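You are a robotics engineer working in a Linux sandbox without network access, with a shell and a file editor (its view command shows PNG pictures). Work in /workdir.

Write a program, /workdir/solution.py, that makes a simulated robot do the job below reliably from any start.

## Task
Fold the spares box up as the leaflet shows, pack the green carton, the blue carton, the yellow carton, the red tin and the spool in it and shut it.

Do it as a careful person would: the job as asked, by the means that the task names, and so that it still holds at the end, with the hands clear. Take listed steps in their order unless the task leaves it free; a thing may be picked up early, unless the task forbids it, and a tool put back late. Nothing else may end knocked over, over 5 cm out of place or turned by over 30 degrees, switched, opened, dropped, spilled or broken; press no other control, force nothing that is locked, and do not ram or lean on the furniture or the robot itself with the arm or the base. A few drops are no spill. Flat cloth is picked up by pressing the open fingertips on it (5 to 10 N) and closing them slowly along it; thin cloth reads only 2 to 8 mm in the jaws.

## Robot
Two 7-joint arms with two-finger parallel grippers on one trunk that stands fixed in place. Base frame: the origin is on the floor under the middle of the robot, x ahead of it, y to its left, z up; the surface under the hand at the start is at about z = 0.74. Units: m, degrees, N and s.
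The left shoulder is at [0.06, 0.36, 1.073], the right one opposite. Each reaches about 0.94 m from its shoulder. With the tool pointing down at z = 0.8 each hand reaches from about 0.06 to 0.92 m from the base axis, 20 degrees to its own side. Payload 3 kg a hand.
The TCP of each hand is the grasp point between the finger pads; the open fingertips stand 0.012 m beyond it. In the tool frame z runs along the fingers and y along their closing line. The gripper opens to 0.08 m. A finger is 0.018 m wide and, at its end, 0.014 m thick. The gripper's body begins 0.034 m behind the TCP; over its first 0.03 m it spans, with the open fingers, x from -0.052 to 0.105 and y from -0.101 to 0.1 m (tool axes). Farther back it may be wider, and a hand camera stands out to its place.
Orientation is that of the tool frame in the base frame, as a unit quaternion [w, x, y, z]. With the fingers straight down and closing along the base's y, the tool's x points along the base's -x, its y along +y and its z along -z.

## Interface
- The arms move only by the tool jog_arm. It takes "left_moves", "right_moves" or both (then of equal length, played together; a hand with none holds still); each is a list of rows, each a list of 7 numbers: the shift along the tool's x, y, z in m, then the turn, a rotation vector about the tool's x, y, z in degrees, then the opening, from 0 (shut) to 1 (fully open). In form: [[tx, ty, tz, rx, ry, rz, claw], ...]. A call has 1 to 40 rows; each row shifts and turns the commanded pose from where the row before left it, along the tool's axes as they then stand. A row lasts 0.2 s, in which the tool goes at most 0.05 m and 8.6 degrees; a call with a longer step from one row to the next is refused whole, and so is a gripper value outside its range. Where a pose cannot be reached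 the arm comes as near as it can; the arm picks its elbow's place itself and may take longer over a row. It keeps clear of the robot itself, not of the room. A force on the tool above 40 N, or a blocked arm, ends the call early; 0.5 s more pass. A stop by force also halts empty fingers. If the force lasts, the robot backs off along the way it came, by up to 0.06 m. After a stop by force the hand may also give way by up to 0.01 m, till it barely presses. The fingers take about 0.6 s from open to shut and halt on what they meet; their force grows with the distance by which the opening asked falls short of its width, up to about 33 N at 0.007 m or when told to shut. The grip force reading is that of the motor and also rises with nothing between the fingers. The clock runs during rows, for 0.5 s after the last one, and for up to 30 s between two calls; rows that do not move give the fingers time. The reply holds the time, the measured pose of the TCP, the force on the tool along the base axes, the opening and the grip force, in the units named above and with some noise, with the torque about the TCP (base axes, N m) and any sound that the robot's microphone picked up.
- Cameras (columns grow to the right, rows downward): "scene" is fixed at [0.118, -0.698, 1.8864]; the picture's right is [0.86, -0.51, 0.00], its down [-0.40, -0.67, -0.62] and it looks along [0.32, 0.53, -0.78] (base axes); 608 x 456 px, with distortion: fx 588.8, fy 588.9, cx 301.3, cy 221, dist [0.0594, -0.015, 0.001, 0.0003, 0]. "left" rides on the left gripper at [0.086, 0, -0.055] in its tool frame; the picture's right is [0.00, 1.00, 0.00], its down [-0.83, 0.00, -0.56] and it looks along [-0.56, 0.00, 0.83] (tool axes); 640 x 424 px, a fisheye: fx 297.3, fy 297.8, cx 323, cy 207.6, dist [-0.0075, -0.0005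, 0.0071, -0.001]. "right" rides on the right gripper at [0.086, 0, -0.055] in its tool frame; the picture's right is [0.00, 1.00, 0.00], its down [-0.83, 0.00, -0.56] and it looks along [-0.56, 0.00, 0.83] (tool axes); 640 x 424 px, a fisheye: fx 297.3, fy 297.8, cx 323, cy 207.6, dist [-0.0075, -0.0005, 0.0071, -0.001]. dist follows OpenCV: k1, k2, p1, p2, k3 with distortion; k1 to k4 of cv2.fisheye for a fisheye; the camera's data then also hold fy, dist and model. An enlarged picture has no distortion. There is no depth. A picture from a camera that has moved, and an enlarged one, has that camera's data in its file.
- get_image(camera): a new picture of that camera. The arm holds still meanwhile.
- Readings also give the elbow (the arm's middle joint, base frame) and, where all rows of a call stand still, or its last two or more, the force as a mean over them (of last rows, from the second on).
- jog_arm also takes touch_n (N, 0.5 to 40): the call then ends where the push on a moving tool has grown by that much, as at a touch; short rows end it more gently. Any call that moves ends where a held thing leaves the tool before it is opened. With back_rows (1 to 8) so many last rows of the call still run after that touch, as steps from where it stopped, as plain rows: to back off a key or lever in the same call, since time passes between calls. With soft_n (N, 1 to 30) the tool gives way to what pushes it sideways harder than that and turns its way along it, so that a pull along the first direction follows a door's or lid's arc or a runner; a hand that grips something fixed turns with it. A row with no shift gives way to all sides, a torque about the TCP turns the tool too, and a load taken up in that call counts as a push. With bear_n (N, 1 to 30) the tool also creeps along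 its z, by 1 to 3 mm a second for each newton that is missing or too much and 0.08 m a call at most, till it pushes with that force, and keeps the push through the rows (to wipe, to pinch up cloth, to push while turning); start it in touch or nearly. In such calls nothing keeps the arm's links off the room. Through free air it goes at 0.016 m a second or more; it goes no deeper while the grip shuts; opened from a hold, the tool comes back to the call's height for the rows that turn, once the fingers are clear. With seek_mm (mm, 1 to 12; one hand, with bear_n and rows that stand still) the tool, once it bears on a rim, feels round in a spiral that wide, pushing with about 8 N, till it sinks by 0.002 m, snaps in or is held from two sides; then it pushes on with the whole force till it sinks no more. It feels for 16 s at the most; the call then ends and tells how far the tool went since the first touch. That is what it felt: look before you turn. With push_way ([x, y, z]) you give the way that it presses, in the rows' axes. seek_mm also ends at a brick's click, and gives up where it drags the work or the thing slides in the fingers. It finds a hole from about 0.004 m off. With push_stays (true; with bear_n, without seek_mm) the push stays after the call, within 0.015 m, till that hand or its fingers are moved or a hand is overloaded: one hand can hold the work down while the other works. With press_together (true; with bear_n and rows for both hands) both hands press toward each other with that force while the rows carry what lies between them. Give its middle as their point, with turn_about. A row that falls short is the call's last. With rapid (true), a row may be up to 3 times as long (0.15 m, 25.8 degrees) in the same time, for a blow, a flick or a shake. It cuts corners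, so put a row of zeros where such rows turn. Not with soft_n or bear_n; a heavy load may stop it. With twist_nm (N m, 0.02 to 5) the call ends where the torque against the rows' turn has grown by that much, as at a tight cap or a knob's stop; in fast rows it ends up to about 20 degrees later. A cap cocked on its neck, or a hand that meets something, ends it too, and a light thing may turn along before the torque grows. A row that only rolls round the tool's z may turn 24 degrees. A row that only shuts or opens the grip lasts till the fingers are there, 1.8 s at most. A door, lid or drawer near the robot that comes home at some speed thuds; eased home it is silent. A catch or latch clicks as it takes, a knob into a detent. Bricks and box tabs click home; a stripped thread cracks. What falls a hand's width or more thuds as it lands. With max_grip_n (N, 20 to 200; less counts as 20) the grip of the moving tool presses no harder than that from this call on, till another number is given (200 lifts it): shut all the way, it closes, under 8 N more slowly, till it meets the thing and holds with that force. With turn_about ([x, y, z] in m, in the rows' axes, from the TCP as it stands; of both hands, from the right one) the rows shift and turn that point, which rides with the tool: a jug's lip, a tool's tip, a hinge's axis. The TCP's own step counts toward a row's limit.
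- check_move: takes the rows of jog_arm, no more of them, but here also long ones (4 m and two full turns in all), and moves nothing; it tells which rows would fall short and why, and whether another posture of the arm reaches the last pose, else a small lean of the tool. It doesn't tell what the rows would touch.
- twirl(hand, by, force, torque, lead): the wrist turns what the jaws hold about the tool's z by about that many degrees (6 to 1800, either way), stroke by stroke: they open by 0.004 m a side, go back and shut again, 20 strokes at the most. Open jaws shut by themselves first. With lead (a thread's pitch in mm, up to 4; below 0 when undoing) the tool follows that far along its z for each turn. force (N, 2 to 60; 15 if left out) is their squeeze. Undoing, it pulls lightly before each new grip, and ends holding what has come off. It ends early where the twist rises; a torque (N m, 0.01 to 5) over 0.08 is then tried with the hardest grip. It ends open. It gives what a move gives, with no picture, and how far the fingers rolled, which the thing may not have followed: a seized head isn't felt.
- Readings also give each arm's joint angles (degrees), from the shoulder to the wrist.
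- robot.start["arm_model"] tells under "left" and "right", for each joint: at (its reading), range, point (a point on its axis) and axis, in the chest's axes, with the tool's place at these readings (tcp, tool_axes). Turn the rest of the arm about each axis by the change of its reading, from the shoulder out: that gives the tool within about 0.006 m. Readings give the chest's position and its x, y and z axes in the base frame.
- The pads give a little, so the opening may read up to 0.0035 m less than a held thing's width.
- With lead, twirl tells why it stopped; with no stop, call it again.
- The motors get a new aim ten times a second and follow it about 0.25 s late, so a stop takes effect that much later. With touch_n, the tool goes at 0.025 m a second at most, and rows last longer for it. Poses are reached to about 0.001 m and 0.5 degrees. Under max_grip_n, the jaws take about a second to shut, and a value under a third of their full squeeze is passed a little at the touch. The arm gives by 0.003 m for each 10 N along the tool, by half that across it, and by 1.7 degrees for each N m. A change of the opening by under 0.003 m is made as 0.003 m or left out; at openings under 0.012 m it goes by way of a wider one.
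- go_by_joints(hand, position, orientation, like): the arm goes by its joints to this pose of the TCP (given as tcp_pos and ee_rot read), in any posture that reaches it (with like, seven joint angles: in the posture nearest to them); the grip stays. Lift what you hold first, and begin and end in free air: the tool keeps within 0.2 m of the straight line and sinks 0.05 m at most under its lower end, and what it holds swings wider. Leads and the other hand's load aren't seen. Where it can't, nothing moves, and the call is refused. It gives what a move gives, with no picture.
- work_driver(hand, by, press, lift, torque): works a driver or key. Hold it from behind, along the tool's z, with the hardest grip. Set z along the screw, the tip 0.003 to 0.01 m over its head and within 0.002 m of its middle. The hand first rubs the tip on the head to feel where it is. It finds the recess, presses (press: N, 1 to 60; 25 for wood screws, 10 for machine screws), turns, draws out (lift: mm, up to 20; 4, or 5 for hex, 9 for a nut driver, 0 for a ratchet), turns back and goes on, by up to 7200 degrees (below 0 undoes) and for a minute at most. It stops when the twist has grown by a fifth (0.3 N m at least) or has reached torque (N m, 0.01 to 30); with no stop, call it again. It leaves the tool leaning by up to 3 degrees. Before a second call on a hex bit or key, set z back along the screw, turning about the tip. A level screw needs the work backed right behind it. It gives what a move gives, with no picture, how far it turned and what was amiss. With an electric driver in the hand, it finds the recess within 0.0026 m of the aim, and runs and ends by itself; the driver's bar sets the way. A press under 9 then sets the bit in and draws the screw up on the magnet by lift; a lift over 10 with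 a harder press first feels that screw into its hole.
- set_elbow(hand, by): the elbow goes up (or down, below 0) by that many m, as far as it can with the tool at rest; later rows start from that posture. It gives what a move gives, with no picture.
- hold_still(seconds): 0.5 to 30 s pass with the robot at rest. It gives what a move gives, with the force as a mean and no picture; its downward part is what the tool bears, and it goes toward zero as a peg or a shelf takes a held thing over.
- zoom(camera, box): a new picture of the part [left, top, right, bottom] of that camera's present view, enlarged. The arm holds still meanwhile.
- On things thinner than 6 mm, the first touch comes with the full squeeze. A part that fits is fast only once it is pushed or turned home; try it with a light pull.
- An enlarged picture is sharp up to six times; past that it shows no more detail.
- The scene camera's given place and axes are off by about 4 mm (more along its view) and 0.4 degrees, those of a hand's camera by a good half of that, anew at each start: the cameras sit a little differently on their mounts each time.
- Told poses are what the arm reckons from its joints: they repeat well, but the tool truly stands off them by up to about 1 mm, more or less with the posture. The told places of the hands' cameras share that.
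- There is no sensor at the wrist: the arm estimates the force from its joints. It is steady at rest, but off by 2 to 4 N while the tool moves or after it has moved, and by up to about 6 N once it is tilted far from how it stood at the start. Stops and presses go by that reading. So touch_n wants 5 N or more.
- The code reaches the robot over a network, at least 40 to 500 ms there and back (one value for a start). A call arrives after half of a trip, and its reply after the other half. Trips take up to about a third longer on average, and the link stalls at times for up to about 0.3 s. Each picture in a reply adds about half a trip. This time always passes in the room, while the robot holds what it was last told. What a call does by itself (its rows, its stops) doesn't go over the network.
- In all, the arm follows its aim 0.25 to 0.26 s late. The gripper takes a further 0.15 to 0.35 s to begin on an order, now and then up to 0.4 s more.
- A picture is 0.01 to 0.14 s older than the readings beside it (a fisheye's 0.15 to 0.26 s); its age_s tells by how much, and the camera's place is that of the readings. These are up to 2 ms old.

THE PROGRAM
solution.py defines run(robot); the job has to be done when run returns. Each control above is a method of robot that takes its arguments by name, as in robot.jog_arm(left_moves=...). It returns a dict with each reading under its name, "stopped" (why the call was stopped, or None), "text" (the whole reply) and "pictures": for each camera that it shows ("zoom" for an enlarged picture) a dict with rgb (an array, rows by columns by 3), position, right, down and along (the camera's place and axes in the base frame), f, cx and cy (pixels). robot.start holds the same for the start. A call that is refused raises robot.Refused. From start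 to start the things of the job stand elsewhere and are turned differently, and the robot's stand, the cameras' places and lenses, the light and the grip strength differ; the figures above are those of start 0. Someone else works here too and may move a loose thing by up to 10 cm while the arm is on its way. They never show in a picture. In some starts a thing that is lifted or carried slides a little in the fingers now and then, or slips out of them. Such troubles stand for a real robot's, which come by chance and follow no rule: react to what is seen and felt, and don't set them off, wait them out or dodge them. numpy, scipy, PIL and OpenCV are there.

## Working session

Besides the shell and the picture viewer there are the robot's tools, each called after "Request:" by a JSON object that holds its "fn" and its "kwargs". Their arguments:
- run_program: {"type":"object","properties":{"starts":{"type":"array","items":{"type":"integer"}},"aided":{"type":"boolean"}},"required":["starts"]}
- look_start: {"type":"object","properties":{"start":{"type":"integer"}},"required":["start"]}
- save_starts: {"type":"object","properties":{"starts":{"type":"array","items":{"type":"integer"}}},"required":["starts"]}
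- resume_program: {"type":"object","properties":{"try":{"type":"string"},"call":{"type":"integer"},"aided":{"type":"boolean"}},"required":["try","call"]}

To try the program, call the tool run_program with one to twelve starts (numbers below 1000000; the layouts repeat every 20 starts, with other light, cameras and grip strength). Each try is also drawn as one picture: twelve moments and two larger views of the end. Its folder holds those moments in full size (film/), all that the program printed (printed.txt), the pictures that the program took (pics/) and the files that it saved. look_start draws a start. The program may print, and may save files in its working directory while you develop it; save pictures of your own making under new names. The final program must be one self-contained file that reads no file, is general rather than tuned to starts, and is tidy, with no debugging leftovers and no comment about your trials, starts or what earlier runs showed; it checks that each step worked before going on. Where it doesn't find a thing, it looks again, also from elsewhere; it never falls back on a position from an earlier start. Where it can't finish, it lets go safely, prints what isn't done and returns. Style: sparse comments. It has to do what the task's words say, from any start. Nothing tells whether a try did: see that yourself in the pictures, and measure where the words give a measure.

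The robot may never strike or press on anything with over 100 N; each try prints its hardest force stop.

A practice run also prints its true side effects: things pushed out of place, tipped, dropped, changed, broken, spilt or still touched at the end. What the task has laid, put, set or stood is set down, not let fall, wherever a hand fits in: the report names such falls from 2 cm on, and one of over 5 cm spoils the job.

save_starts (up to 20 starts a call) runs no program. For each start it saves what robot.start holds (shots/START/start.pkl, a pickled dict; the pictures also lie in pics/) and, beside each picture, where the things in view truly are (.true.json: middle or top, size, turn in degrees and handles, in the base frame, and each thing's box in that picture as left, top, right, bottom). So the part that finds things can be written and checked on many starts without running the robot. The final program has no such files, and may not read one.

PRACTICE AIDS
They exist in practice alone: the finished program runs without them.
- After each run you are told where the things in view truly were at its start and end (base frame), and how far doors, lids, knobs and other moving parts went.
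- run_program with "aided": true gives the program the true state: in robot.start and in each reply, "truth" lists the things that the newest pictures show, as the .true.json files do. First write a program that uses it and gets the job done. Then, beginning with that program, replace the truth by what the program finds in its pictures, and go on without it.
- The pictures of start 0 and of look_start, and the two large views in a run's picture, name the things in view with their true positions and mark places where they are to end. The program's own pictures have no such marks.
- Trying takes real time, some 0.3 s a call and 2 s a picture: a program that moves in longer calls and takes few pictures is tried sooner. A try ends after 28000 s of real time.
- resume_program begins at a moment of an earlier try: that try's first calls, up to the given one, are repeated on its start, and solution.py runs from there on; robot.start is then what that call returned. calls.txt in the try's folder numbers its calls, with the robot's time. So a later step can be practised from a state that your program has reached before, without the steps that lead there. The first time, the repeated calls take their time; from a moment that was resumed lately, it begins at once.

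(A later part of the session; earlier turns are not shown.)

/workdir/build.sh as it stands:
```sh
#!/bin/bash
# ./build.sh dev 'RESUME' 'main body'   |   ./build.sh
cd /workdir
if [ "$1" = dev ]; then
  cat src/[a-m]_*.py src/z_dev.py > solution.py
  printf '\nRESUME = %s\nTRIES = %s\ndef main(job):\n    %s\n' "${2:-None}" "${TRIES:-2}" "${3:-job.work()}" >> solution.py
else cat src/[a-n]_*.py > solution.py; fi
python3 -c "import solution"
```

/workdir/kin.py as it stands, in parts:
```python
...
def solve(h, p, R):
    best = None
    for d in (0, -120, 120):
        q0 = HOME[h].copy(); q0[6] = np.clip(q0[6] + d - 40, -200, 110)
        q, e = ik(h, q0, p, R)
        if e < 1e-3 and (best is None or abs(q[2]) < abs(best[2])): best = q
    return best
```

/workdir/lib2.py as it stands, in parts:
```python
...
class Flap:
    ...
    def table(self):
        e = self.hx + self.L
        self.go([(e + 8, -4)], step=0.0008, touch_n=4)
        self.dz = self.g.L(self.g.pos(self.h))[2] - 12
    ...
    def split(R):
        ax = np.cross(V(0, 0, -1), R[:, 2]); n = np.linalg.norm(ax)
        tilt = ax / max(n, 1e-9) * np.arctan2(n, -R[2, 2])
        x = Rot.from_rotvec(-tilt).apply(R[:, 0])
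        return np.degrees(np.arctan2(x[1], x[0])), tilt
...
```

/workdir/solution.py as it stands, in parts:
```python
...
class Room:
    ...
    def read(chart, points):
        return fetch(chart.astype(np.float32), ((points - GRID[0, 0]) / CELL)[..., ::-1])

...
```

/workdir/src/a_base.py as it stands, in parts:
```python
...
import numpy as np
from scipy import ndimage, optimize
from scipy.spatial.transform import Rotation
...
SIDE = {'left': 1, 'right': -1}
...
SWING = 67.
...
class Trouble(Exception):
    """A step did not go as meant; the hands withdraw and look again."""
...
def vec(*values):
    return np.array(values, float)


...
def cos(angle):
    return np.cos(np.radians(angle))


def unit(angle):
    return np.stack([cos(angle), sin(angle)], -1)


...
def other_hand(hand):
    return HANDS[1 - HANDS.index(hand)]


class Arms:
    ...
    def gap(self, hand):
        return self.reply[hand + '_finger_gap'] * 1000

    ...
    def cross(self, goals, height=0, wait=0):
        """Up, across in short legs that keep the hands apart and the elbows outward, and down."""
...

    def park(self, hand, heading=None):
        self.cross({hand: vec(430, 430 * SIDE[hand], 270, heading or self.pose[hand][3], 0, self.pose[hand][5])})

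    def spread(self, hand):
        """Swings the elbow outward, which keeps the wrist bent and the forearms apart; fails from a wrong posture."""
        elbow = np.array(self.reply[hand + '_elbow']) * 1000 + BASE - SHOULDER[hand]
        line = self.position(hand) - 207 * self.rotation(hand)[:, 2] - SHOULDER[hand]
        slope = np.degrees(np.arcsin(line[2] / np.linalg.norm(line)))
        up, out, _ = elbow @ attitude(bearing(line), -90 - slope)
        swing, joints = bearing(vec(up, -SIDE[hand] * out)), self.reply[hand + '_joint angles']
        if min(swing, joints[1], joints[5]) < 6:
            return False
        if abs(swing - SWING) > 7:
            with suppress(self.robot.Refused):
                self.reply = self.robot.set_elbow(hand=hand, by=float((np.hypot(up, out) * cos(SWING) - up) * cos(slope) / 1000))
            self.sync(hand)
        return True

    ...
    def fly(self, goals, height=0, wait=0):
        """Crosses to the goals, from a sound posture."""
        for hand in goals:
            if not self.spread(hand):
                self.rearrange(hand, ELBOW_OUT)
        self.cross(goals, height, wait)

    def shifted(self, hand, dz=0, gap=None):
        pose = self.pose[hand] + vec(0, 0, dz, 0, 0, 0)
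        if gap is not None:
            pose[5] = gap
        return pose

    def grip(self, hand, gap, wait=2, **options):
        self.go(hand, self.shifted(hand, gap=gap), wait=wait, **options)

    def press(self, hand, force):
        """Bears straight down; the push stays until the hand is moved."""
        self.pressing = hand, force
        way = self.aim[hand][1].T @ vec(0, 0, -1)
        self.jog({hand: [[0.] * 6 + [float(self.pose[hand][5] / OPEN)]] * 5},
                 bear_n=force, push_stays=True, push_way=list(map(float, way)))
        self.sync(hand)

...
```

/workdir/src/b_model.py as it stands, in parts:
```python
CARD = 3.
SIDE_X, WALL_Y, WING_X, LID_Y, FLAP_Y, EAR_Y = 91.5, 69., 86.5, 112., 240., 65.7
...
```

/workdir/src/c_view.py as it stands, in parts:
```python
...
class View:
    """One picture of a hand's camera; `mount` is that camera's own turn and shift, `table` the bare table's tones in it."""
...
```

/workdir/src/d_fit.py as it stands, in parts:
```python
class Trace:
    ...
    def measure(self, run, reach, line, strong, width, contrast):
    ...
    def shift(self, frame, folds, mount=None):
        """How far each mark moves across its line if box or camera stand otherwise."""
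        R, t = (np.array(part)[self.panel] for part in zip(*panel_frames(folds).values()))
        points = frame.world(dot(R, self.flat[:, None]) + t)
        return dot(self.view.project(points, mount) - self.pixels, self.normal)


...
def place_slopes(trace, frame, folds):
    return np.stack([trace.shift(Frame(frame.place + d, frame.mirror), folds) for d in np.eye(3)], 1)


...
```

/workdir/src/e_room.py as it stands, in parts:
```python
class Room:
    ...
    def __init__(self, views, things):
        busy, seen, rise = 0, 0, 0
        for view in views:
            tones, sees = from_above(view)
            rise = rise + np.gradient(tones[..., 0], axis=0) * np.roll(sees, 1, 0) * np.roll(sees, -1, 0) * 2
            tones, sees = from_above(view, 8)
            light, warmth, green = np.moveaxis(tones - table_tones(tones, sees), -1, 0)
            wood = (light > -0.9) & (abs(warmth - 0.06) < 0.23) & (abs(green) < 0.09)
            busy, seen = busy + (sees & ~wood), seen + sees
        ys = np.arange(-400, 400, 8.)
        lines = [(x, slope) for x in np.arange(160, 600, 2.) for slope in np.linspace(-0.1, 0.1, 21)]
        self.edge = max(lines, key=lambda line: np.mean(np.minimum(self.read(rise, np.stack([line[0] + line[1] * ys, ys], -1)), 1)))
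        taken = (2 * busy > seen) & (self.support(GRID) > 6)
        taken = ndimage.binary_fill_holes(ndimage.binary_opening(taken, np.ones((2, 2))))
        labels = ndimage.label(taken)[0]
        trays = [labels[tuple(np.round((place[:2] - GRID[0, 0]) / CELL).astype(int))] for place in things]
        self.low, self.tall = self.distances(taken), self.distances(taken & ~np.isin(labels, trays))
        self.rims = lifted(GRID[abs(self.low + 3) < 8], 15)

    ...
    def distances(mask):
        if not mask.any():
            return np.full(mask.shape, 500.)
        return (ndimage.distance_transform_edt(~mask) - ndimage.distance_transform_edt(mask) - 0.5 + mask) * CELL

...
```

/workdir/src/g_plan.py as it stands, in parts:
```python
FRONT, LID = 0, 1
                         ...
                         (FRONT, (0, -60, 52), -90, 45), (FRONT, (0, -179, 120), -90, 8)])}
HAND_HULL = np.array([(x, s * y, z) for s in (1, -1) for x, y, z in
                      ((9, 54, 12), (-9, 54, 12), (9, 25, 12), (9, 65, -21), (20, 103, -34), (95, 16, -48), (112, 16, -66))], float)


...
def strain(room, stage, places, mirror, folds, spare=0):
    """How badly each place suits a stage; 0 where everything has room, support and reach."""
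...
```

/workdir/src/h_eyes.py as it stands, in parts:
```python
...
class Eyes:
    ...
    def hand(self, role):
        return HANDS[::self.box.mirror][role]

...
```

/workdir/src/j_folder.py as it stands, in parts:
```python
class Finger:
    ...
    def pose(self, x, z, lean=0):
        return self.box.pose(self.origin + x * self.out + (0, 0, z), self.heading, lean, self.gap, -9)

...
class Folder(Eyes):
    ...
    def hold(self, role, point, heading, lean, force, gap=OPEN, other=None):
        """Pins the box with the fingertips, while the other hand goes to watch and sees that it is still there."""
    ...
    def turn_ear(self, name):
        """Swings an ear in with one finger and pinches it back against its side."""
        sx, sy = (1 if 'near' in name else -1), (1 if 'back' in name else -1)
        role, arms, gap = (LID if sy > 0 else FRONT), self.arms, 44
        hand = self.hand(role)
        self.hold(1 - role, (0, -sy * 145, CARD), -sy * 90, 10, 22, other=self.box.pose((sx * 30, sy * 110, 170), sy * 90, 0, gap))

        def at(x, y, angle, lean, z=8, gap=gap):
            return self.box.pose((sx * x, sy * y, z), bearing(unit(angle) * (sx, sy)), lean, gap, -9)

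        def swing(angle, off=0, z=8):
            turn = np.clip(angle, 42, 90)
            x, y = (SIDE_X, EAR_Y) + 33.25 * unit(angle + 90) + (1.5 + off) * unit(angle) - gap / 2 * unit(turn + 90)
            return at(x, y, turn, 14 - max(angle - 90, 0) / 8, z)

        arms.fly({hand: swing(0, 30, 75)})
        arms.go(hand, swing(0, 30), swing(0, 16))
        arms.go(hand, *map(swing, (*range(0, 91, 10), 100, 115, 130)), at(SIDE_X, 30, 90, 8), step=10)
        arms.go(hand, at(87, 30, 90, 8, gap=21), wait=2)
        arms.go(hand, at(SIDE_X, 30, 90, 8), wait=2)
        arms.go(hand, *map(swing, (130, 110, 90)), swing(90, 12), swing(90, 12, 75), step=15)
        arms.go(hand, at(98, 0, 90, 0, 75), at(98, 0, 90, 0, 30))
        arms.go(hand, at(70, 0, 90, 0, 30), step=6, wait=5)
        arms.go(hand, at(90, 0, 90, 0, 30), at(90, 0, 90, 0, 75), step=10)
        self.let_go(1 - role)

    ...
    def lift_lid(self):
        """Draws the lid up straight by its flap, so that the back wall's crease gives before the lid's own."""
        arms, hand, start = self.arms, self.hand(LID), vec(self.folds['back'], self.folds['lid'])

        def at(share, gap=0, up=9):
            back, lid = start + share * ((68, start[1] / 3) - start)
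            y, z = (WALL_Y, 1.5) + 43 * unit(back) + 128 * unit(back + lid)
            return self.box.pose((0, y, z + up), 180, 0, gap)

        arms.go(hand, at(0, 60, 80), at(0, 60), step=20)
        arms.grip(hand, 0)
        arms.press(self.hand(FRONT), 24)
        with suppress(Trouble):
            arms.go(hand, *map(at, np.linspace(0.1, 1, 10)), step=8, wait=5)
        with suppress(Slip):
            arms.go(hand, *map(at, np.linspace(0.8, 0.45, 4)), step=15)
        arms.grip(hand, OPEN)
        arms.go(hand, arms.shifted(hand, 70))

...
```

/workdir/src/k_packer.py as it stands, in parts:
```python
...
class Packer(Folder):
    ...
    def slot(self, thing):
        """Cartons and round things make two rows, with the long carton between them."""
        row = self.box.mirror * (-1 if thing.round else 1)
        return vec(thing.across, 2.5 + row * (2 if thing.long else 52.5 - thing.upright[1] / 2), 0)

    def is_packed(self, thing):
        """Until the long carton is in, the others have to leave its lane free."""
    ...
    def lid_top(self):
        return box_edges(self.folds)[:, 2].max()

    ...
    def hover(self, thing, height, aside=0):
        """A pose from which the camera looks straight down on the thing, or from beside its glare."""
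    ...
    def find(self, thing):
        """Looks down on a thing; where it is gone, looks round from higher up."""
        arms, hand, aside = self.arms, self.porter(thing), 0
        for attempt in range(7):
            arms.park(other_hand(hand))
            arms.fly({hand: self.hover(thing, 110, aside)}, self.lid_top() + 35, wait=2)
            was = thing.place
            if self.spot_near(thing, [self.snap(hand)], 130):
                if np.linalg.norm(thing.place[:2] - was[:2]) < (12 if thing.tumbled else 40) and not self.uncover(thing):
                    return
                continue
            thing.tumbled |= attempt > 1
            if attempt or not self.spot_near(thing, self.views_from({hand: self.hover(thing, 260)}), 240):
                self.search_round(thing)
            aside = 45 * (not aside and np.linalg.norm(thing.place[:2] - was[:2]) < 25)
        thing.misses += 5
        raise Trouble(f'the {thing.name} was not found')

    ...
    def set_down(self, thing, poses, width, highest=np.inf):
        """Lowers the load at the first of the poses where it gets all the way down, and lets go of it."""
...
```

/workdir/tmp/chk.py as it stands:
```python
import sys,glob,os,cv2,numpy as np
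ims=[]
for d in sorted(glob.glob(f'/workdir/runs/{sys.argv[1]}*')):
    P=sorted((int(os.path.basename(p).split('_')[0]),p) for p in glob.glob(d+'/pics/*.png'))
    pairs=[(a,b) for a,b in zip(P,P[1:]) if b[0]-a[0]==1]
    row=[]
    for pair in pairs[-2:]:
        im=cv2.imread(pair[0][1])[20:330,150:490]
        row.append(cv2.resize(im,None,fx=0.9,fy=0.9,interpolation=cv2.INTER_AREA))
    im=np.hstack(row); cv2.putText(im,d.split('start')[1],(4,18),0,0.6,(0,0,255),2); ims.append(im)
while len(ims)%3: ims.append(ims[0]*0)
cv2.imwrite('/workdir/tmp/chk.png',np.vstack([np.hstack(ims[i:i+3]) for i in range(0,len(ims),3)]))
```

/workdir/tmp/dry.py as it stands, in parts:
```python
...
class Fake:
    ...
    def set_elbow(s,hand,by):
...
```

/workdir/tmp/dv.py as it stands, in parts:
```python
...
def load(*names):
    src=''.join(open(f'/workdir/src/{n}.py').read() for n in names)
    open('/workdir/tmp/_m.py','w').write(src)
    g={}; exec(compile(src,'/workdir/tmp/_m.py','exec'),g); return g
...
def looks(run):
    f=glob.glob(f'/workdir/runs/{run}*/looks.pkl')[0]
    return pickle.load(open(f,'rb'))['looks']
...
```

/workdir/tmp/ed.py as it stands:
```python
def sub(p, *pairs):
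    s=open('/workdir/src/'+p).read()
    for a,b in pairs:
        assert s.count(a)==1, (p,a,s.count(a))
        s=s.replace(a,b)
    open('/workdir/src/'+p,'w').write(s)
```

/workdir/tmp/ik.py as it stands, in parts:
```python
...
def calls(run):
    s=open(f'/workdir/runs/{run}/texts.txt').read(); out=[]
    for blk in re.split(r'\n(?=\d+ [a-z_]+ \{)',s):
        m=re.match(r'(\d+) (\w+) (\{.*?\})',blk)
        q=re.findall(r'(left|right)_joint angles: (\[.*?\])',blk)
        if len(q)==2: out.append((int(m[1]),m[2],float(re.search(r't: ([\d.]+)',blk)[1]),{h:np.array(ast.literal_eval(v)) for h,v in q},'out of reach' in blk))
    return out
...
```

View /workdir/tmp/chk.png

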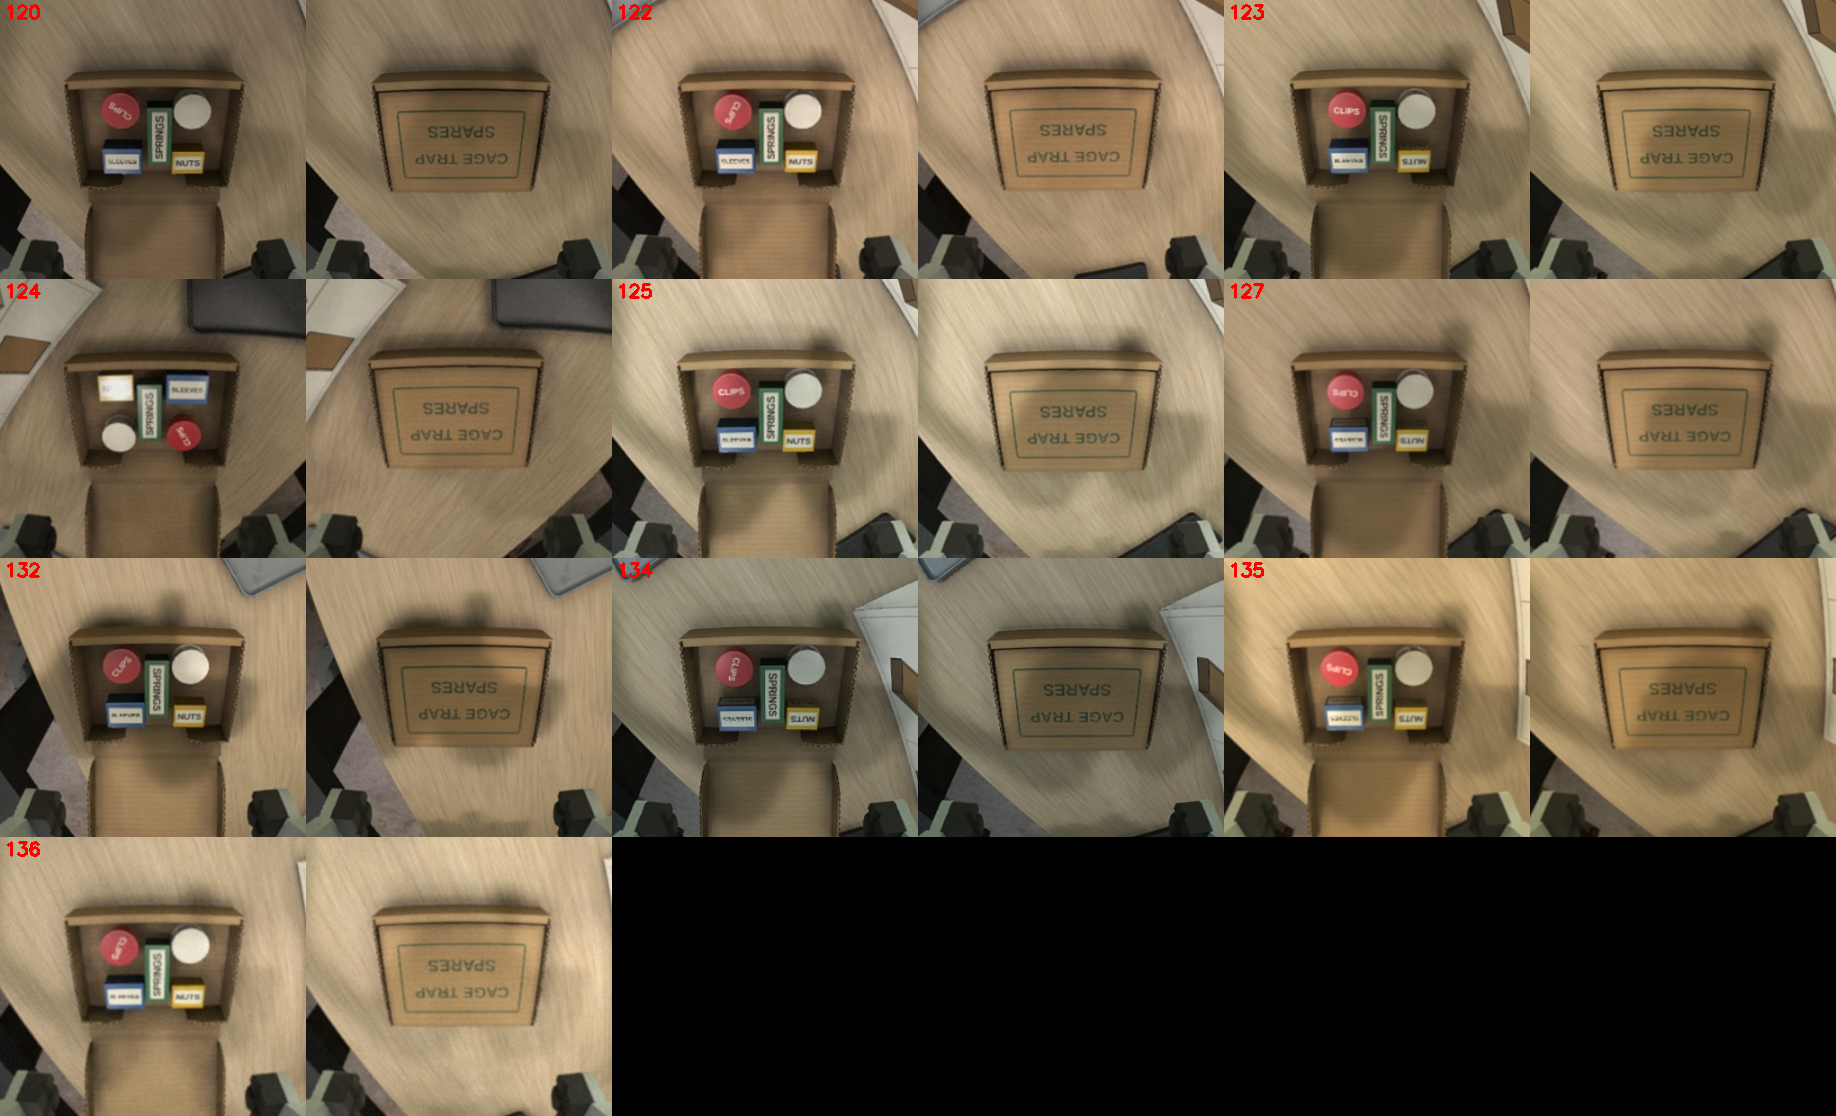

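```bash
cd /workdir
grep -v -E "s (jog_arm|set_elbow|get_image)$" runs/105_start12[02]/calls.txt | head; for s in 120 132 136 123 135; do echo $s; ls runs/105_start$s/pics/*.png | xargs -n1 basename | sed 's/.png//;s/_left/l/;s/_right/r/' | sort -n | tail -32 | tr '\n' ' '; echo; done; grep -h "STOP" runs/09[68]_*/trace.txt | grep "40 N" | awk '{print $2}' | sort | uniq -c
```

```text
runs/105_start120/calls.txt:4 8.9 s go_by_joints
runs/105_start120/calls.txt:9 18.1 s go_by_joints
runs/105_start122/calls.txt:3 8.9 s go_by_joints
runs/105_start122/calls.txt:9 21.3 s go_by_joints
runs/105_start122/calls.txt:758 1325.3 s go_by_joints
runs/105_start122/calls.txt:773 1357.7 s go_by_joints
120
602l 603r 613l 621l 633l 634r 643r 653r 662l 663r 672r 680r 690l 691r 701l 717l 718r 728l 733l 752l 753r 764l 773l 783l 784r 793l 801l 802r 810r 818l 836l 837r 
132
563l 564r 567l 568r 578l 586l 597l 598r 608l 616l 627l 628r 637r 645r 654l 655r 664r 673r 681l 682r 695l 712l 713r 724l 729l 737l 750l 751r 760r 767l 784l 785r 
136
574r 593l 594r 597l 598r 608l 616l 628l 629r 641l 649l 660l 661r 671r 686l 687r 697r 706r 714l 715r 723r 732r 740l 741r 751l 759l 771l 772r 780r 787l 801l 802r 
123
607l 617l 618r 627l 646l 647r 659l 667l 677l 678r 686l 697r 706r 714l 715r 725l 736r 745r 753l 754r 764l 772l 780l 791l 792r 802l 809l 810r 818r 825l 838l 839r 
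135
660l 668l 669r 678l 692r 700r 710l 711r 722l 734r 742r 751l 752r 762l 769l 772l 779l 780r 786l 787r 796r 804l 813l 822l 823r 832l 837l 838r 846r 854l 872l 873r 
      1 t1260
      1 t182
      1 t423
      1 t77
```

```bash
cd /workdir; cat > tmp/sh.py <<'EOF'
import sys,cv2,numpy as np,glob
ims=[]
for a in sys.argv[2:]:
    run,n=a.split(':')
    p=glob.glob(f'/workdir/runs/*_start{run}/pics/{int(n):03d}_*.png'); p=sorted(p)[-1]
    im=cv2.resize(cv2.imread(p),None,fx=0.62,fy=0.62,interpolation=cv2.INTER_AREA); cv2.putText(im,a,(4,18),0,0.6,(0,0,255),2); ims.append(im)
c=int(sys.argv[1])
while len(ims)%c: ims.append(ims[0]*0)
cv2.imwrite('/workdir/tmp/sh.png',np.vstack([np.hstack(ims[i:i+c]) for i in range(0,len(ims),c)]))
EOF
python3 tmp/sh.py 4 120:701 120:728 120:733 120:764 132:695 132:724 132:729 132:737 136:671 136:697 123:627 123:659;  grep -h "STOP" runs/09[68]_*/trace.txt | grep "40 N" | cut -c1-150
```

```text
102 t182 jog release:262<let_go:1108 l[45.2,0.7,17.1] e[0.5,0.7,-19.6] F[0,1,2] g80 | box[1,1,0] STOP stopped in row 2 (left hand): the force on the t
216 t423 jog release:262<let_go:1108 l[-0.3,-139.4,16.2] e[-0.5,-0.8,-19.5] F[0,-1,1] g80 | box[-2,1,-0] STOP stopped in row 2 (left hand): the force 
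674 t1260 jog tuck_flap:1336<shut_lid:1320 r[0.7,29.0,75.9] e[0.7,0.8,18.1] F[0,3,2] g80 | bac=89 lid=68 fla=93 box[0,-3,0] STOP stopped in row 7 (rig
40 t77 jog lead:1129<slide:1139 l[-4.2,-138.0,15.2] e[13.7,-7.6,5.7] F[0,-1,1] g80 r[0.2,196.4,15.6] e[-30.0,-4.8,6.1] F[-2,1,0] g80 | box[-5,-3,1] ST
```

View /workdir/tmp/sh.png

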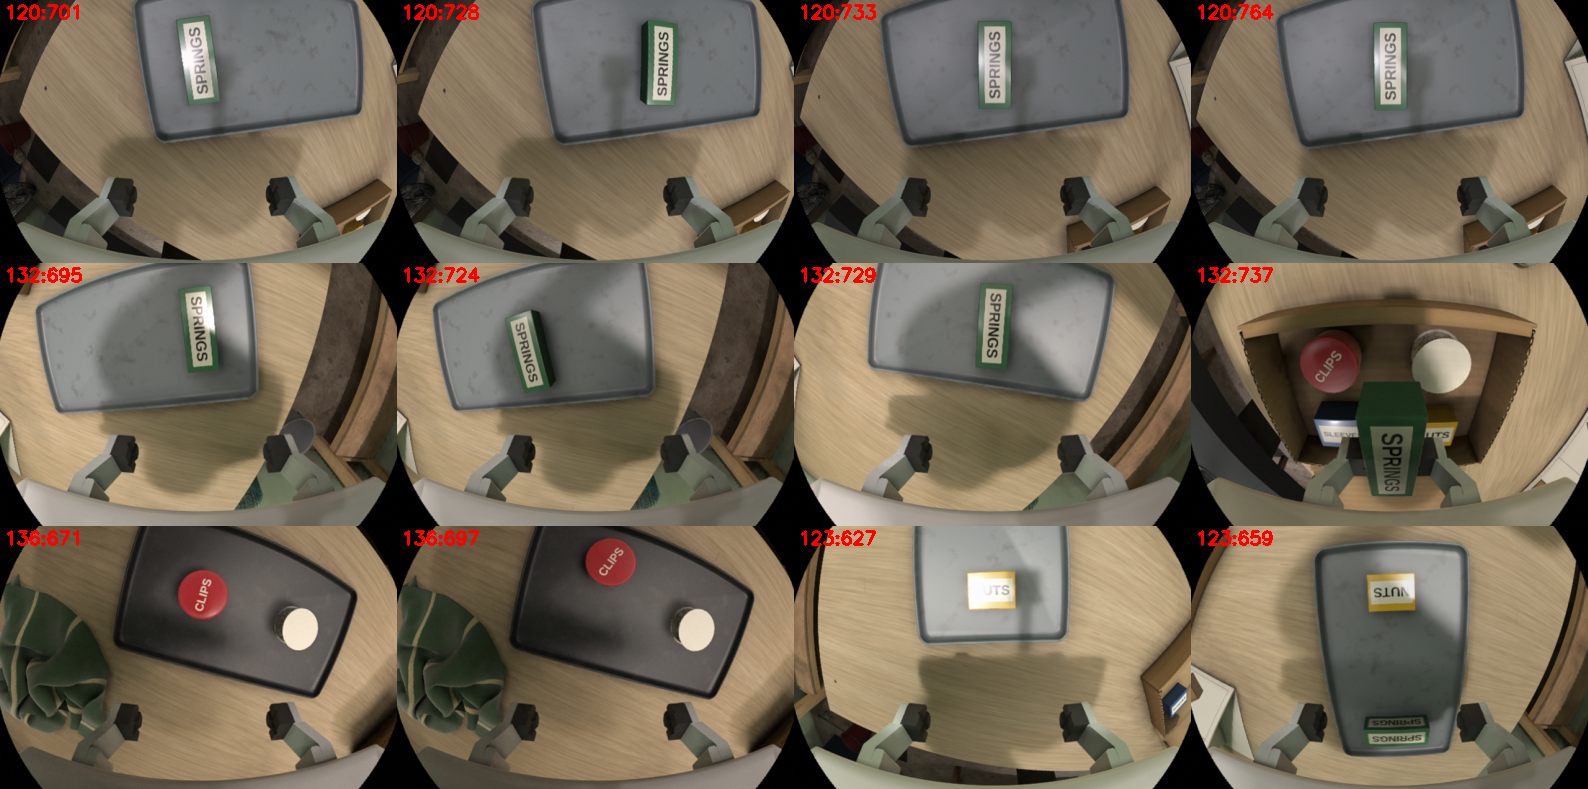

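```bash
cd /workdir; cat > tmp/dur.py <<'EOF'
import sys,glob,numpy as np
for d in sorted(glob.glob(f'/workdir/runs/{sys.argv[1]}*')):
    C=[l.split() for l in open(d+'/calls.txt') if l.split()[0].isdigit()]
    t=np.array([float(c[1]) for c in C]); n=[c[3] for c in C]; dt=np.diff(t,prepend=0)
    # lift: a single picture followed by 14 jogs
    for i in range(350,len(C)-16):
        if n[i]=='get_image' and n[i-1]=='jog_arm' and all(x=='jog_arm' for x in n[i+1:i+13]) and 2.5<dt[i+1]<7 and dt[i+2]<2.8 and dt[i+3]<5 and dt[i+1]>dt[i+2] and i>len(C)*0.6:
            print(d[-3:],C[i][0],dt[i+1:i+17].round(1).tolist())
EOF
python3 tmp/dur.py 105_; python3 tmp/dur.py 102_
```

```text
120 498 [4.2, 1.7, 1.6, 7.6, 2.4, 1.8, 1.1, 3.2, 1.9, 4.4, 2.4, 3.6, 1.9, 1.1, 3.0, 1.0]
122 615 [4.1, 2.0, 1.7, 7.7, 2.4, 2.4, 1.2, 3.2, 2.0, 4.5, 2.4, 3.7, 2.0, 1.0, 2.3, 1.1]
123 511 [4.2, 1.9, 1.6, 7.7, 2.5, 2.7, 1.8, 3.3, 2.0, 4.5, 2.4, 3.7, 2.1, 1.1, 3.0, 1.1]
124 535 [4.5, 2.3, 1.9, 7.9, 2.7, 2.1, 1.5, 3.5, 2.3, 4.7, 2.7, 3.9, 2.3, 1.2, 3.3, 1.4]
125 494 [4.2, 2.1, 1.6, 7.7, 2.5, 2.2, 1.1, 3.3, 2.0, 5.3, 2.4, 3.7, 2.0, 1.1, 2.3, 1.2]
127 491 [4.1, 2.0, 1.6, 7.7, 2.4, 2.8, 1.0, 3.3, 2.0, 5.2, 2.4, 3.6, 2.0, 1.0, 2.4, 1.1]
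132 491 [4.5, 2.3, 1.8, 7.8, 2.6, 2.7, 1.2, 3.5, 2.3, 4.6, 2.6, 4.0, 2.2, 1.3, 2.4, 1.4]
134 512 [4.7, 2.4, 1.9, 8.0, 2.8, 2.6, 2.2, 3.6, 2.4, 4.9, 2.8, 3.9, 2.5, 1.3, 3.5, 1.5]
136 521 [4.1, 2.0, 1.5, 7.6, 2.4, 2.4, 1.1, 3.2, 2.0, 4.4, 3.1, 3.6, 2.0, 1.0, 2.9, 1.2]
115 500 [4.1, 1.8, 1.6, 7.6, 2.3, 3.0, 1.0, 3.2, 1.9, 4.4, 2.4, 3.6, 2.0, 1.0, 2.9, 1.1]
```

```bash
cd /workdir; sed -n 572,616p runs/105_start122/calls.txt | awk '{printf "%s %.1f %s; ", $1, $2-p, substr($4,1,3); p=$2}'; echo; ls runs/105_start122/pics/*.png | xargs -n1 basename | sed 's/.png//;s/_left/l/;s/_right/r/' | sort -n | sed -n '50,75p' | tr '\n' ' '
```

```text
572 1012.1 jog; 573 1.0 jog; 574 2.0 jog; 575 1.0 jog; 576 2.3 jog; 577 1.2 jog; 578 1.1 set; 579 1.3 jog; 580 0.1 get; 581 0.2 get; 582 1.4 jog; 583 1.2 jog; 584 0.1 get; 585 0.2 get; 586 1.6 jog; 587 1.2 set; 588 1.6 jog; 589 3.4 jog; 590 2.0 jog; 591 1.7 jog; 592 1.0 jog; 593 0.1 get; 594 4.3 jog; 595 1.4 jog; 596 1.7 jog; 597 2.5 jog; 598 1.0 jog; 599 2.4 jog; 600 1.0 jog; 601 1.1 set; 602 4.1 jog; 603 1.2 set; 604 1.2 set; 605 1.3 jog; 606 0.1 get; 607 0.2 get; 608 2.5 jog; 609 1.1 set; 610 1.5 jog; 611 3.4 jog; 612 2.0 jog; 613 1.6 jog; 614 1.1 jog; 615 0.1 get; 616 4.1 jog; 
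426r 434l 435r 458l 459r 468l 469r 476r 502l 503r 510r 518l 519r 527l 553l 554r 561l 570l 571r 595l 596r 599l 600r 609r 636l 637r 
```

```bash
cd /workdir; awk 'length>122 {print FILENAME":"FNR": "length": "$0}' src/[a-n]_*.py | cut -c1-190; cat > tmp/unused.py <<'EOF'
import ast,collections,re
s=open('/workdir/solution.py').read(); T=ast.parse(s)
defs=[n.name for n in ast.walk(T) if isinstance(n,(ast.FunctionDef,ast.ClassDef))]
for n in T.body:
    if isinstance(n,ast.Assign): defs+=[x.id for t in n.targets for x in ast.walk(t) if isinstance(x,ast.Name)]
    if isinstance(n,(ast.Import,ast.ImportFrom)): defs+=[a.asname or a.name for a in n.names]
print([d for d in defs if len(re.findall(r'\b'+d+r'\b',s))<2])
for f in ast.walk(T):
    if isinstance(f,ast.FunctionDef):
        st={x.id for x in ast.walk(f) if isinstance(x,ast.Name) and isinstance(x.ctx,ast.Store)}|{a.arg for a in f.args.args}
        ld={x.id for x in ast.walk(f) if isinstance(x,ast.Name) and isinstance(x.ctx,ast.Load)}
        u=st-ld-{'_','self'}
        if u: print(f.name,u)
at=collections.Counter((x.attr,type(x.ctx).__name__) for x in ast.walk(T) if isinstance(x,ast.Attribute))
print([a for (a,c) in at if c=='Store' and (a,'Load') not in at])
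EOF
python3 tmp/unused.py; sed -n 60,108p src/b_model.py
```

```text
src/a_base.py:222: 129:                 self.reply = self.robot.set_elbow(hand=hand, by=float((np.hypot(up, out) * cos(SWING) - up) * cos(slope) / 1000))
src/b_model.py:23: 125:                 ('side', 'floor', (SIDE_X, 0), (1, 0), [(SIDE_X, -EAR_Y), (133.3, -EAR_Y), (133.3, EAR_Y), (SIDE_X, EAR_Y)]),
src/c_view.py:8: 124:     """One picture of a hand's camera; `mount` is that camera's own turn and shift, `table` the bare table's tones in it."""
src/d_fit.py:23: 125:         line = np.where(cut, (width > 0.8) & (steep < 0.5), (abs(bend) < 8) & (panel >= beyond) & (face > 0) & (width > 1.2))
src/d_fit.py:36: 125:         self.answers = self.measure(run, reach, *(a[keep, None] for a in (line, cut | slot, np.clip(width, 0, 7), contrast)))
src/d_fit.py:72: 125:             change = np.linalg.solve(slopes.T * weight @ slopes + np.diag(prior), slopes.T * weight @ found - prior * so_far)
src/d_fit.py:99: 138:         slopes = [np.column_stack([place_slopes(t, frame, folds)] + [t.shift(frame, {**folds, name: folds[name] + 1}) for name in hinges])
src/d_fit.py:125: 131:                 for total in np.arange(0, 185, 2.5) for a in range(0, 91, 10) if 0 <= total - a <= 1.2 * a + 10 and total - a < 97]
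src/d_fit.py:146: 125:     """Agreement, place and angles of the box, of which one panel may have been moved and the loose ones may have shifted."""
src/e_room.py:17: 132:         self.edge = max(lines, key=lambda line: np.mean(np.minimum(self.read(rise, np.stack([line[0] + line[1] * ys, ys], -1)), 1)))
src/g_plan.py:9: 125:     'near ears': ((116, 160), [(FRONT, (144, -88, 8), -42, 14), (FRONT, (98, 0, 75), -90, 0), (FRONT, (0, -145, 3), -90, 10),
src/g_plan.py:11: 126:     'far ears': ((106, 160), [(FRONT, (-144, -88, 8), 222, 14), (FRONT, (-98, 0, 75), -90, 0), (FRONT, (0, -145, 3), -90, 10),
src/g_plan.py:17: 125:     'corners': ((106, 124), [(LID, (-88, -10, 44), 180, 20), (LID, (-55, -35, 30), 180, 20), (FRONT, (88, -10, 44), 0, 20)]),
src/g_plan.py:23: 132:                       ((9, 54, 12), (-9, 54, 12), (9, 25, 12), (9, 65, -21), (20, 103, -34), (95, 16, -48), (112, 16, -66))], float)
src/g_plan.py:79: 130:     cost = need + 0.03 * np.linalg.norm(steps * (1, 1, 3), axis=1) + 0.03 * strain(room, stages[0], places, box.mirror, folds, 20)
src/g_plan.py:97: 129:         cost += strain(room, 'aside', places, box.mirror, folds) + np.maximum(40 - distances[:, edges[:, 2] < 30].min(1), 0) ** 2
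src/h_eyes.py:23: 131:         view = View(hand, self.robot.get_image(camera=hand)['pictures'][hand], self.mounts[hand], self.table[hand], arms.gap(hand))
src/j_folder.py:59: 124:                 point = length * unit(angle) + 1.5 * unit(angle - 90) - np.interp(angle, (10, 80), (6, 9)) * unit(90 - lean)
src/j_folder.py:157: 131:         self.hold(1 - role, (0, -sy * 145, CARD), -sy * 90, 10, 22, other=self.box.pose((sx * 30, sy * 110, 170), sy * 90, 0, gap))
src/j_folder.py:213: 124:         path = [(47, 86), (55, 100), (62, 114), (69, 128), (76, 141), (80, 160), (82, 180), (83, 195), (84, 210), (85, 225)]
src/j_folder.py:223: 125:         """Squeezes the inner wall upright, then guides it lightly while the hand's heel drives the tabs into their slots."""
src/k_packer.py:19: 124:     return poses + np.outer(np.maximum(margin - under, 0).max((0, 2), where=beside < margin, initial=0), (0, 0, 1, 0, 0, 0))
src/k_packer.py:64: 124:         turns, spares, lifts = (axis.ravel() for axis in np.meshgrid(range(0, 360, 15 if a == b else 90), (26, 10), (0, 7)))
src/k_packer.py:89: 133:         detours = [[self.box.pose((x, y, 0), heading) for y in ys] for x in (-210, -160, -125, 160) for heading in range(0, 360, 90)]
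src/k_packer.py:94: 124:             poses = np.vstack([np.linspace(a, b, int(np.linalg.norm((b - a) * (1, 1, 0, 3, 0, 0)) / 20) + 1, endpoint=False)
src/k_packer.py:224: 135:                 self.set_down(thing, [self.box.pose(self.slot(thing) + (x, 0, 8.5), heading, 0, 0) for x in (0, -2.5, 2.5)], width, 37)
src/m_job.py:104: 127:         raise Trouble('could not pack ' + ', '.join(f'the {thing.name}' for thing in self.things if not self.is_packed(thing)))
['optimize']
[]
    for i, (*_, outline) in enumerate(PANELS.values()):
        cv2.fillPoly(chart, [np.round((outline + (150, 300)) * 8).astype(np.int32)], i, shift=3)
    return chart


def panel_at(points):
    x, y = (np.clip(np.round(points[..., i] + half), 0, 2 * half - 1).astype(int) for i, half in enumerate((150, 300)))
    return CHART[y, x]


def box_marks():
    """Short stretches of the panels' borders and the slots: panel, what lies beyond, middle and way out."""
    lines = [(0, vec(*a), vec(*b)) for a, b in SLOTS]
    for i, (*_, outline) in enumerate(PANELS.values()):
        lines += [(i, a, b) for a, b in zip(outline, np.roll(outline, -1, 0))]
    marks = []
    for panel, a, b in lines:
        length = np.linalg.norm(b - a)
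        count = int(round(length / 7))
        marks += [(panel, a + (i + 0.5) / count * (b - a), vec(b[1] - a[1], a[0] - b[0]) / length) for i in range(count)]
    panel, middle, out = map(np.array, zip(*marks))
    beyond = panel_at(middle + 1.2 * out)
    beyond[(PARENTS[beyond] != panel) & (PARENTS[panel] != beyond) & (beyond != panel)] = NOTHING
    return panel, beyond, lifted(middle, CARD / 2), lifted(out, 0)


def family(*names):
    """These panels and all that hang on them."""
    names = list(names)
    for name, (parent, *_) in PANELS.items():
        if parent in names and name not in names:
            names.append(name)
    return names


NAMES, NOTHING = list(PANELS), -1
PARENTS = np.array([NAMES.index(parent) if parent else NOTHING for parent, *_ in PANELS.values()])
CHART = panel_chart()
MARKS = box_marks()


def hidden(points, eye, frames):
    """Which of the points a panel hides from the eye (all in the box's axes)."""
    blocked = np.zeros(len(points), bool)
    for i, (R, t) in enumerate(frames.values()):
        p, e = (points - t) @ R, (eye - t) @ R
        share = (CARD / 2 - p[:, 2]) / (e[2] - p[:, 2] + 1e-9)
        blocked |= (share > 0.008) & (share < 1) & (panel_at(p + share[:, None] * (e - p)) == i)
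    return blocked
```

```bash
cd /workdir; cat > tmp/e1.py <<'EOF'
import sys; sys.path.insert(0,'tmp')
from ed import sub
sub('a_base.py',
("from scipy import ndimage, optimize","from scipy import ndimage"),
("""    def park(self, hand, heading=None):
        self.cross({hand: vec(430, 430 * SIDE[hand], 270,""","""    def park(self, hand, heading=None, out=430):
        self.cross({hand: vec(430, out * SIDE[hand], 270,"""),
("""            with suppress(self.robot.Refused):
                self.reply = self.robot.set_elbow(hand=hand, by=float((np.hypot(up, out) * cos(SWING) - up) * cos(slope) / 1000))
""","""            rise = (np.hypot(up, out) * cos(SWING) - up) * cos(slope)
            with suppress(self.robot.Refused):
                self.reply = self.robot.set_elbow(hand=hand, by=float(rise / 1000))
"""))
sub('b_model.py',
("""                ('side', 'floor', (SIDE_X, 0), (1, 0), [(SIDE_X""","""                ('side', 'floor', (SIDE_X, 0), (1, 0),
                 [(SIDE_X"""))
sub('c_view.py',
("""One picture of a hand's camera; `mount` is that camera's own turn and shift, `table` the bare table's tones in it.""",
 """One picture of a hand's camera; `mount` is that camera's own turn and shift, `table` the bare table's tones."""))
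sub('d_fit.py',
("""        line = np.where(cut, (width > 0.8) & (steep < 0.5), (abs(bend) < 8) & (panel >= beyond) & (face > 0) & (width > 1.2))
""","""        line = np.where(cut, (width > 0.8) & (steep < 0.5),
                        (abs(bend) < 8) & (panel >= beyond) & (face > 0) & (width > 1.2))
"""),
("""        self.answers = self.measure(run, reach, *(a[keep, None] for a in (line, cut | slot, np.clip(width, 0, 7), contrast)))
""","""        looks = line, cut | slot, np.clip(width, 0, 7), contrast
        self.answers = self.measure(run, reach, *(part[keep, None] for part in looks))
"""),
("""            change = np.linalg.solve(slopes.T * weight @ slopes + np.diag(prior), slopes.T * weight @ found - prior * so_far)
""","""            weighted = slopes.T * weight
            change = np.linalg.solve(weighted @ slopes + np.diag(prior), weighted @ found - prior * so_far)
"""),
("""        slopes = [np.column_stack([place_slopes(t, frame, folds)] + [t.shift(frame, {**folds, name: folds[name] + 1}) for name in hinges])
                  for t in traces]
""","""        bent = [{**folds, name: folds[name] + 1} for name in hinges]
        slopes = [np.column_stack([place_slopes(t, frame, folds)] + [t.shift(frame, b) for b in bent]) for t in traces]
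"""),
("""                for total in np.arange(0, 185, 2.5) for a in range(0, 91, 10) if 0 <= total""","""                for total in np.arange(0, 185, 2.5) for a in range(0, 91, 10)
                if 0 <= total"""),
("""Agreement, place and angles of the box, of which one panel may have been moved and the loose ones may have shifted.""",
 """Agreement, place and angles of the box; one panel may have been moved, and the loose ones may have shifted."""))
sub('e_room.py',
("""        ys = np.arange(-400, 400, 8.)
""",""),
("""        self.edge = max(lines, key=lambda line: np.mean(np.minimum(self.read(rise, np.stack([line[0] + line[1] * ys, ys], -1)), 1)))
""","""        ys = np.arange(-400, 400, 8.)
        scores = [np.minimum(self.read(rise, np.stack([x + slope * ys, ys], -1)), 1).mean() for x, slope in lines]
        self.edge = lines[np.argmax(scores)]
"""))
sub('g_plan.py',
("""    'near ears': ((116, 160), [(FRONT, (144, -88, 8), -42, 14), (FRONT, (98, 0, 75), -90, 0), (FRONT, (0, -145, 3), -90, 10),
                               (LID, (144, 88, 8), 42, 14), (LID, (98, 0, 75), 90, 0), (LID, (0, 145, 3), 90, 10)]),
    'far ears': ((106, 160), [(FRONT, (-144, -88, 8), 222, 14), (FRONT, (-98, 0, 75), -90, 0), (FRONT, (0, -145, 3), -90, 10),
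                              (LID, (-144, 88, 8), 138, 14), (LID, (-98, 0, 75), 90, 0), (LID, (0, 145, 3), 90, 10)]),
""","""    'near ears': ((116, 160), [(FRONT, (144, -88, 8), -42, 14), (LID, (144, 88, 8), 42, 14),
                               (FRONT, (98, 0, 75), -90, 0), (LID, (98, 0, 75), 90, 0),
                               (FRONT, (0, -145, 3), -90, 10), (LID, (0, 145, 3), 90, 10)]),
    'far ears': ((106, 160), [(FRONT, (-144, -88, 8), 222, 14), (LID, (-144, 88, 8), 138, 14),
                              (FRONT, (-98, 0, 75), -90, 0), (LID, (-98, 0, 75), 90, 0),
                              (FRONT, (0, -145, 3), -90, 10), (LID, (0, 145, 3), 90, 10)]),
"""),
("""(LID, (-55, -35, 30), 180, 20), (FRONT, (88, -10, 44), 0, 20)]),""","""(LID, (-55, -35, 30), 180, 20),
                             (FRONT, (88, -10, 44), 0, 20)]),"""),
("""HAND_HULL = np.array([(x, s * y, z) for s in (1, -1) for x, y, z in
                      ((9, 54, 12), (-9, 54, 12), (9, 25, 12), (9, 65, -21), (20, 103, -34), (95, 16, -48), (112, 16, -66))], float)
""","""HAND_HALF = (9, 54, 12), (-9, 54, 12), (9, 25, 12), (9, 65, -21), (20, 103, -34), (95, 16, -48), (112, 16, -66)
HAND_HULL = np.array([(x, s * y, z) for s in (1, -1) for x, y, z in HAND_HALF], float)
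"""),
("""    cost = need + 0.03 * np.linalg.norm(steps * (1, 1, 3), axis=1) + 0.03 * strain(room, stages[0], places, box.mirror, folds, 20)
""","""    cost = need + 0.03 * np.linalg.norm(steps * (1, 1, 3), axis=1)
    cost += 0.03 * strain(room, stages[0], places, box.mirror, folds, 20)
"""),
("""        cost += strain(room, 'aside', places, box.mirror, folds) + np.maximum(40 - distances[:, edges[:, 2] < 30].min(1), 0) ** 2
""","""        cost += strain(room, 'aside', places, box.mirror, folds)
        cost += np.maximum(40 - distances[:, edges[:, 2] < 30].min(1), 0) ** 2
"""))
sub('h_eyes.py',
("""        view = View(hand, self.robot.get_image(camera=hand)['pictures'][hand], self.mounts[hand], self.table[hand], arms.gap(hand))
""","""        picture = self.robot.get_image(camera=hand)['pictures'][hand]
        view = View(hand, picture, self.mounts[hand], self.table[hand], arms.gap(hand))
"""))
sub('j_folder.py',
("""                point = length * unit(angle) + 1.5 * unit(angle - 90) - np.interp(angle, (10, 80), (6, 9)) * unit(90 - lean)
""","""                overlap = np.interp(angle, (10, 80), (6, 9))
                point = length * unit(angle) + 1.5 * unit(angle - 90) - overlap * unit(90 - lean)
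"""),
("""        hand = self.hand(role)
        self.hold(1 - role, (0, -sy * 145, CARD), -sy * 90, 10, 22, other=self.box.pose((sx * 30, sy * 110, 170), sy * 90, 0, gap))
""","""        hand, watch = self.hand(role), self.box.pose((sx * 30, sy * 110, 170), sy * 90, 0, gap)
        self.hold(1 - role, (0, -sy * 145, CARD), -sy * 90, 10, 22, other=watch)
"""),
("""(76, 141), (80, 160), (82, 180),""","""(76, 141),
                (80, 160), (82, 180),"""),
("Squeezes the inner wall upright, then guides it lightly while the hand's heel drives the tabs into their slots.",
 "Squeezes the inner wall upright, then guides it while the hand's heel drives the tabs into their slots."),
("""        arms.grip(hand, 0)
        arms.press(self.hand(FRONT), 24)
""","""        with suppress(Trouble):  # the pinch may jolt the holding hand
            arms.grip(hand, 0)
        arms.press(self.hand(FRONT), 24)
"""))
sub('k_packer.py',
("""    return poses + np.outer(np.maximum(margin - under, 0).max((0, 2), where=beside < margin, initial=0), (0, 0, 1, 0, 0, 0))
""","""    lifts = np.maximum(margin - under, 0).max((0, 2), where=beside < margin, initial=0)
    return poses + np.outer(lifts, (0, 0, 1, 0, 0, 0))
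"""),
("""        turns, spares, lifts = (axis.ravel() for axis in np.meshgrid(range(0, 360, 15 if a == b else 90), (26, 10), (0, 7)))
""","""        turns, spares, lifts = map(np.ravel, np.meshgrid(range(0, 360, 15 if a == b else 90), (26, 10), (0, 7)))
"""),
("""for y in ys] for x in (-210, -160, -125, 160)""","""for y in ys]
                   for x in (-210, -160, -125, 160)"""),
("""            poses = np.vstack([np.linspace(a, b, int(np.linalg.norm((b - a) * (1, 1, 0, 3, 0, 0)) / 20) + 1, endpoint=False)
                               for a, b in zip(stops, stops[1:])] + [stops[-1]])
""","""            counts = np.linalg.norm(np.diff(stops, axis=0) * (1, 1, 0, 3, 0, 0), axis=1).astype(int) // 20 + 1
            poses = np.vstack([np.linspace(*leg, endpoint=False) for leg in zip(stops, stops[1:], counts)] + [stops[-1]])
"""),
("""                self.set_down(thing, [self.box.pose(self.slot(thing) + (x, 0, 8.5), heading, 0, 0) for x in (0, -2.5, 2.5)], width, 37)
""","""                tries = [self.box.pose(self.slot(thing) + (x, 0, 8.5), heading, 0, 0) for x in (0, -2.5, 2.5)]
                self.set_down(thing, tries, width, 37)
"""),
("""            arms.park(other_hand(hand))
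            arms.fly({hand: self.hover(thing, 110, aside)}, self.lid_top() + 35, wait=2)
""","""            across = max(-SIDE[hand] * place[1] for place in (thing.place, self.box.place))
            arms.park(other_hand(hand), out=np.clip(330 + across, 430, 650))
            with suppress(Trouble):  # a view from short of that pose may do
                arms.fly({hand: self.hover(thing, 110, aside)}, self.lid_top() + 35, wait=2)
"""))
sub('m_job.py',
("""        raise Trouble('could not pack ' + ', '.join(f'the {thing.name}' for thing in self.things if not self.is_packed(thing)))
""","""        left_out = [f'the {thing.name}' for thing in self.things if not self.is_packed(thing)]
        raise Trouble('could not pack ' + ', '.join(left_out))
"""))
EOF
python3 tmp/e1.py; ./build.sh; awk 'length>122' solution.py; cd tmp; OPENBLAS_NUM_THREADS=1 timeout 550 python3 plan.py; grep -n "def \|class " dry.py | head -30
```

```text
1: 690,-70,-178 si>633,-10,-223 ne>563,-20,-193 wi>724,26,-220 li>675,2,-214 
2: 486,154,174 si>499,144,149 !si16 ne>569,134,182 fa>394,166,170 wi>478,184,164 li>478,174,158 
4: 500,117,24 ne>577,86,4 fa>472,69,-5 wi>584,-4,31 
6: 597,-31,148 fa>515,-20,155 wi>613,19,146 
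9: 661,50,179 si>586,47,155 fa>530,44,158 wi>649,69,149 
10: 493,60,-176 si>502,29,-199 wi>565,82,-211 
13: 438,39,173 ne>538,36,170 fa>447,40,182 wi>538,79,155 
14: 552,31,-176 si>519,7,-217 ne>554,32,-199 fa>484,64,-199 wi>603,117,-211 
16: 488,143,-173 si>503,112,-211 ne>566,137,-193 fa>468,148,-184 wi>510,201,-199 
17: 598,43,-152 si>561,54,-199 wi>610,65,-211 
19: 566,-16,155 fa>502,16,164 wi>572,62,149 
6:class Chain:
7:    def __init__(s,m):
14:    def fk(s,q):
18:    def step(s,q,p,R,like=None):
25:    def swing(s,q):
28:    def posture(s,T,psi):
40:    def batch(s,Q):
45:def spheres(h,Q):
50:def clearance(Ql,Qr):
54:class Fake:
55:    class Refused(Exception): pass
56:    def __init__(s):
58:    def reply(s,stopped=None):
64:    def jog_arm(s,touch_n=None,**kw):
80:    def go_by_joints(s,hand,position,orientation,like):
85:    def set_elbow(s,hand,by):
94:def preload(self,edge,force):
98:class Dry(Job):
99:    def __init__(s,place,mirror=1):
101:    def snap(s,hand): return None
102:    def confirm(s,hand,*a): return s.box
103:    def look(s,stance,moved=None):
105:    def make_room(s,*stages): pass
106:    def step(s,what,stance,panel,done,act,tries=4):
112:    def fill(s): pass
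113:def judge(robot):
120:def simulate(place,mirror=1):
```

```bash
cd /workdir; cat > tmp/st.py <<'EOF'
import pickle,sys,glob
for r in sys.argv[1:]:
    S=pickle.load(open(f'/workdir/runs/{r}/looks.pkl','rb'))
    f=[L['call'] for L in S['looks'] if L['tag'][0]=='find'][0]
    print(r,max(k for k in S['states'] if k<f))
EOF
python3 tmp/st.py 095_start82 095_start96 098_start112 098_start114 095_start84 098_start110 098_start113
```

```text
095_start82 534
095_start96 543
098_start112 507
098_start114 542
095_start84 527
098_start110 529
098_start113 522
```

```bash
cd /workdir; TRIES=8 ./build.sh dev '("095_start96",543)' "job.drop_test(21, 2); job.shut()"
```

```text
(no output)
```

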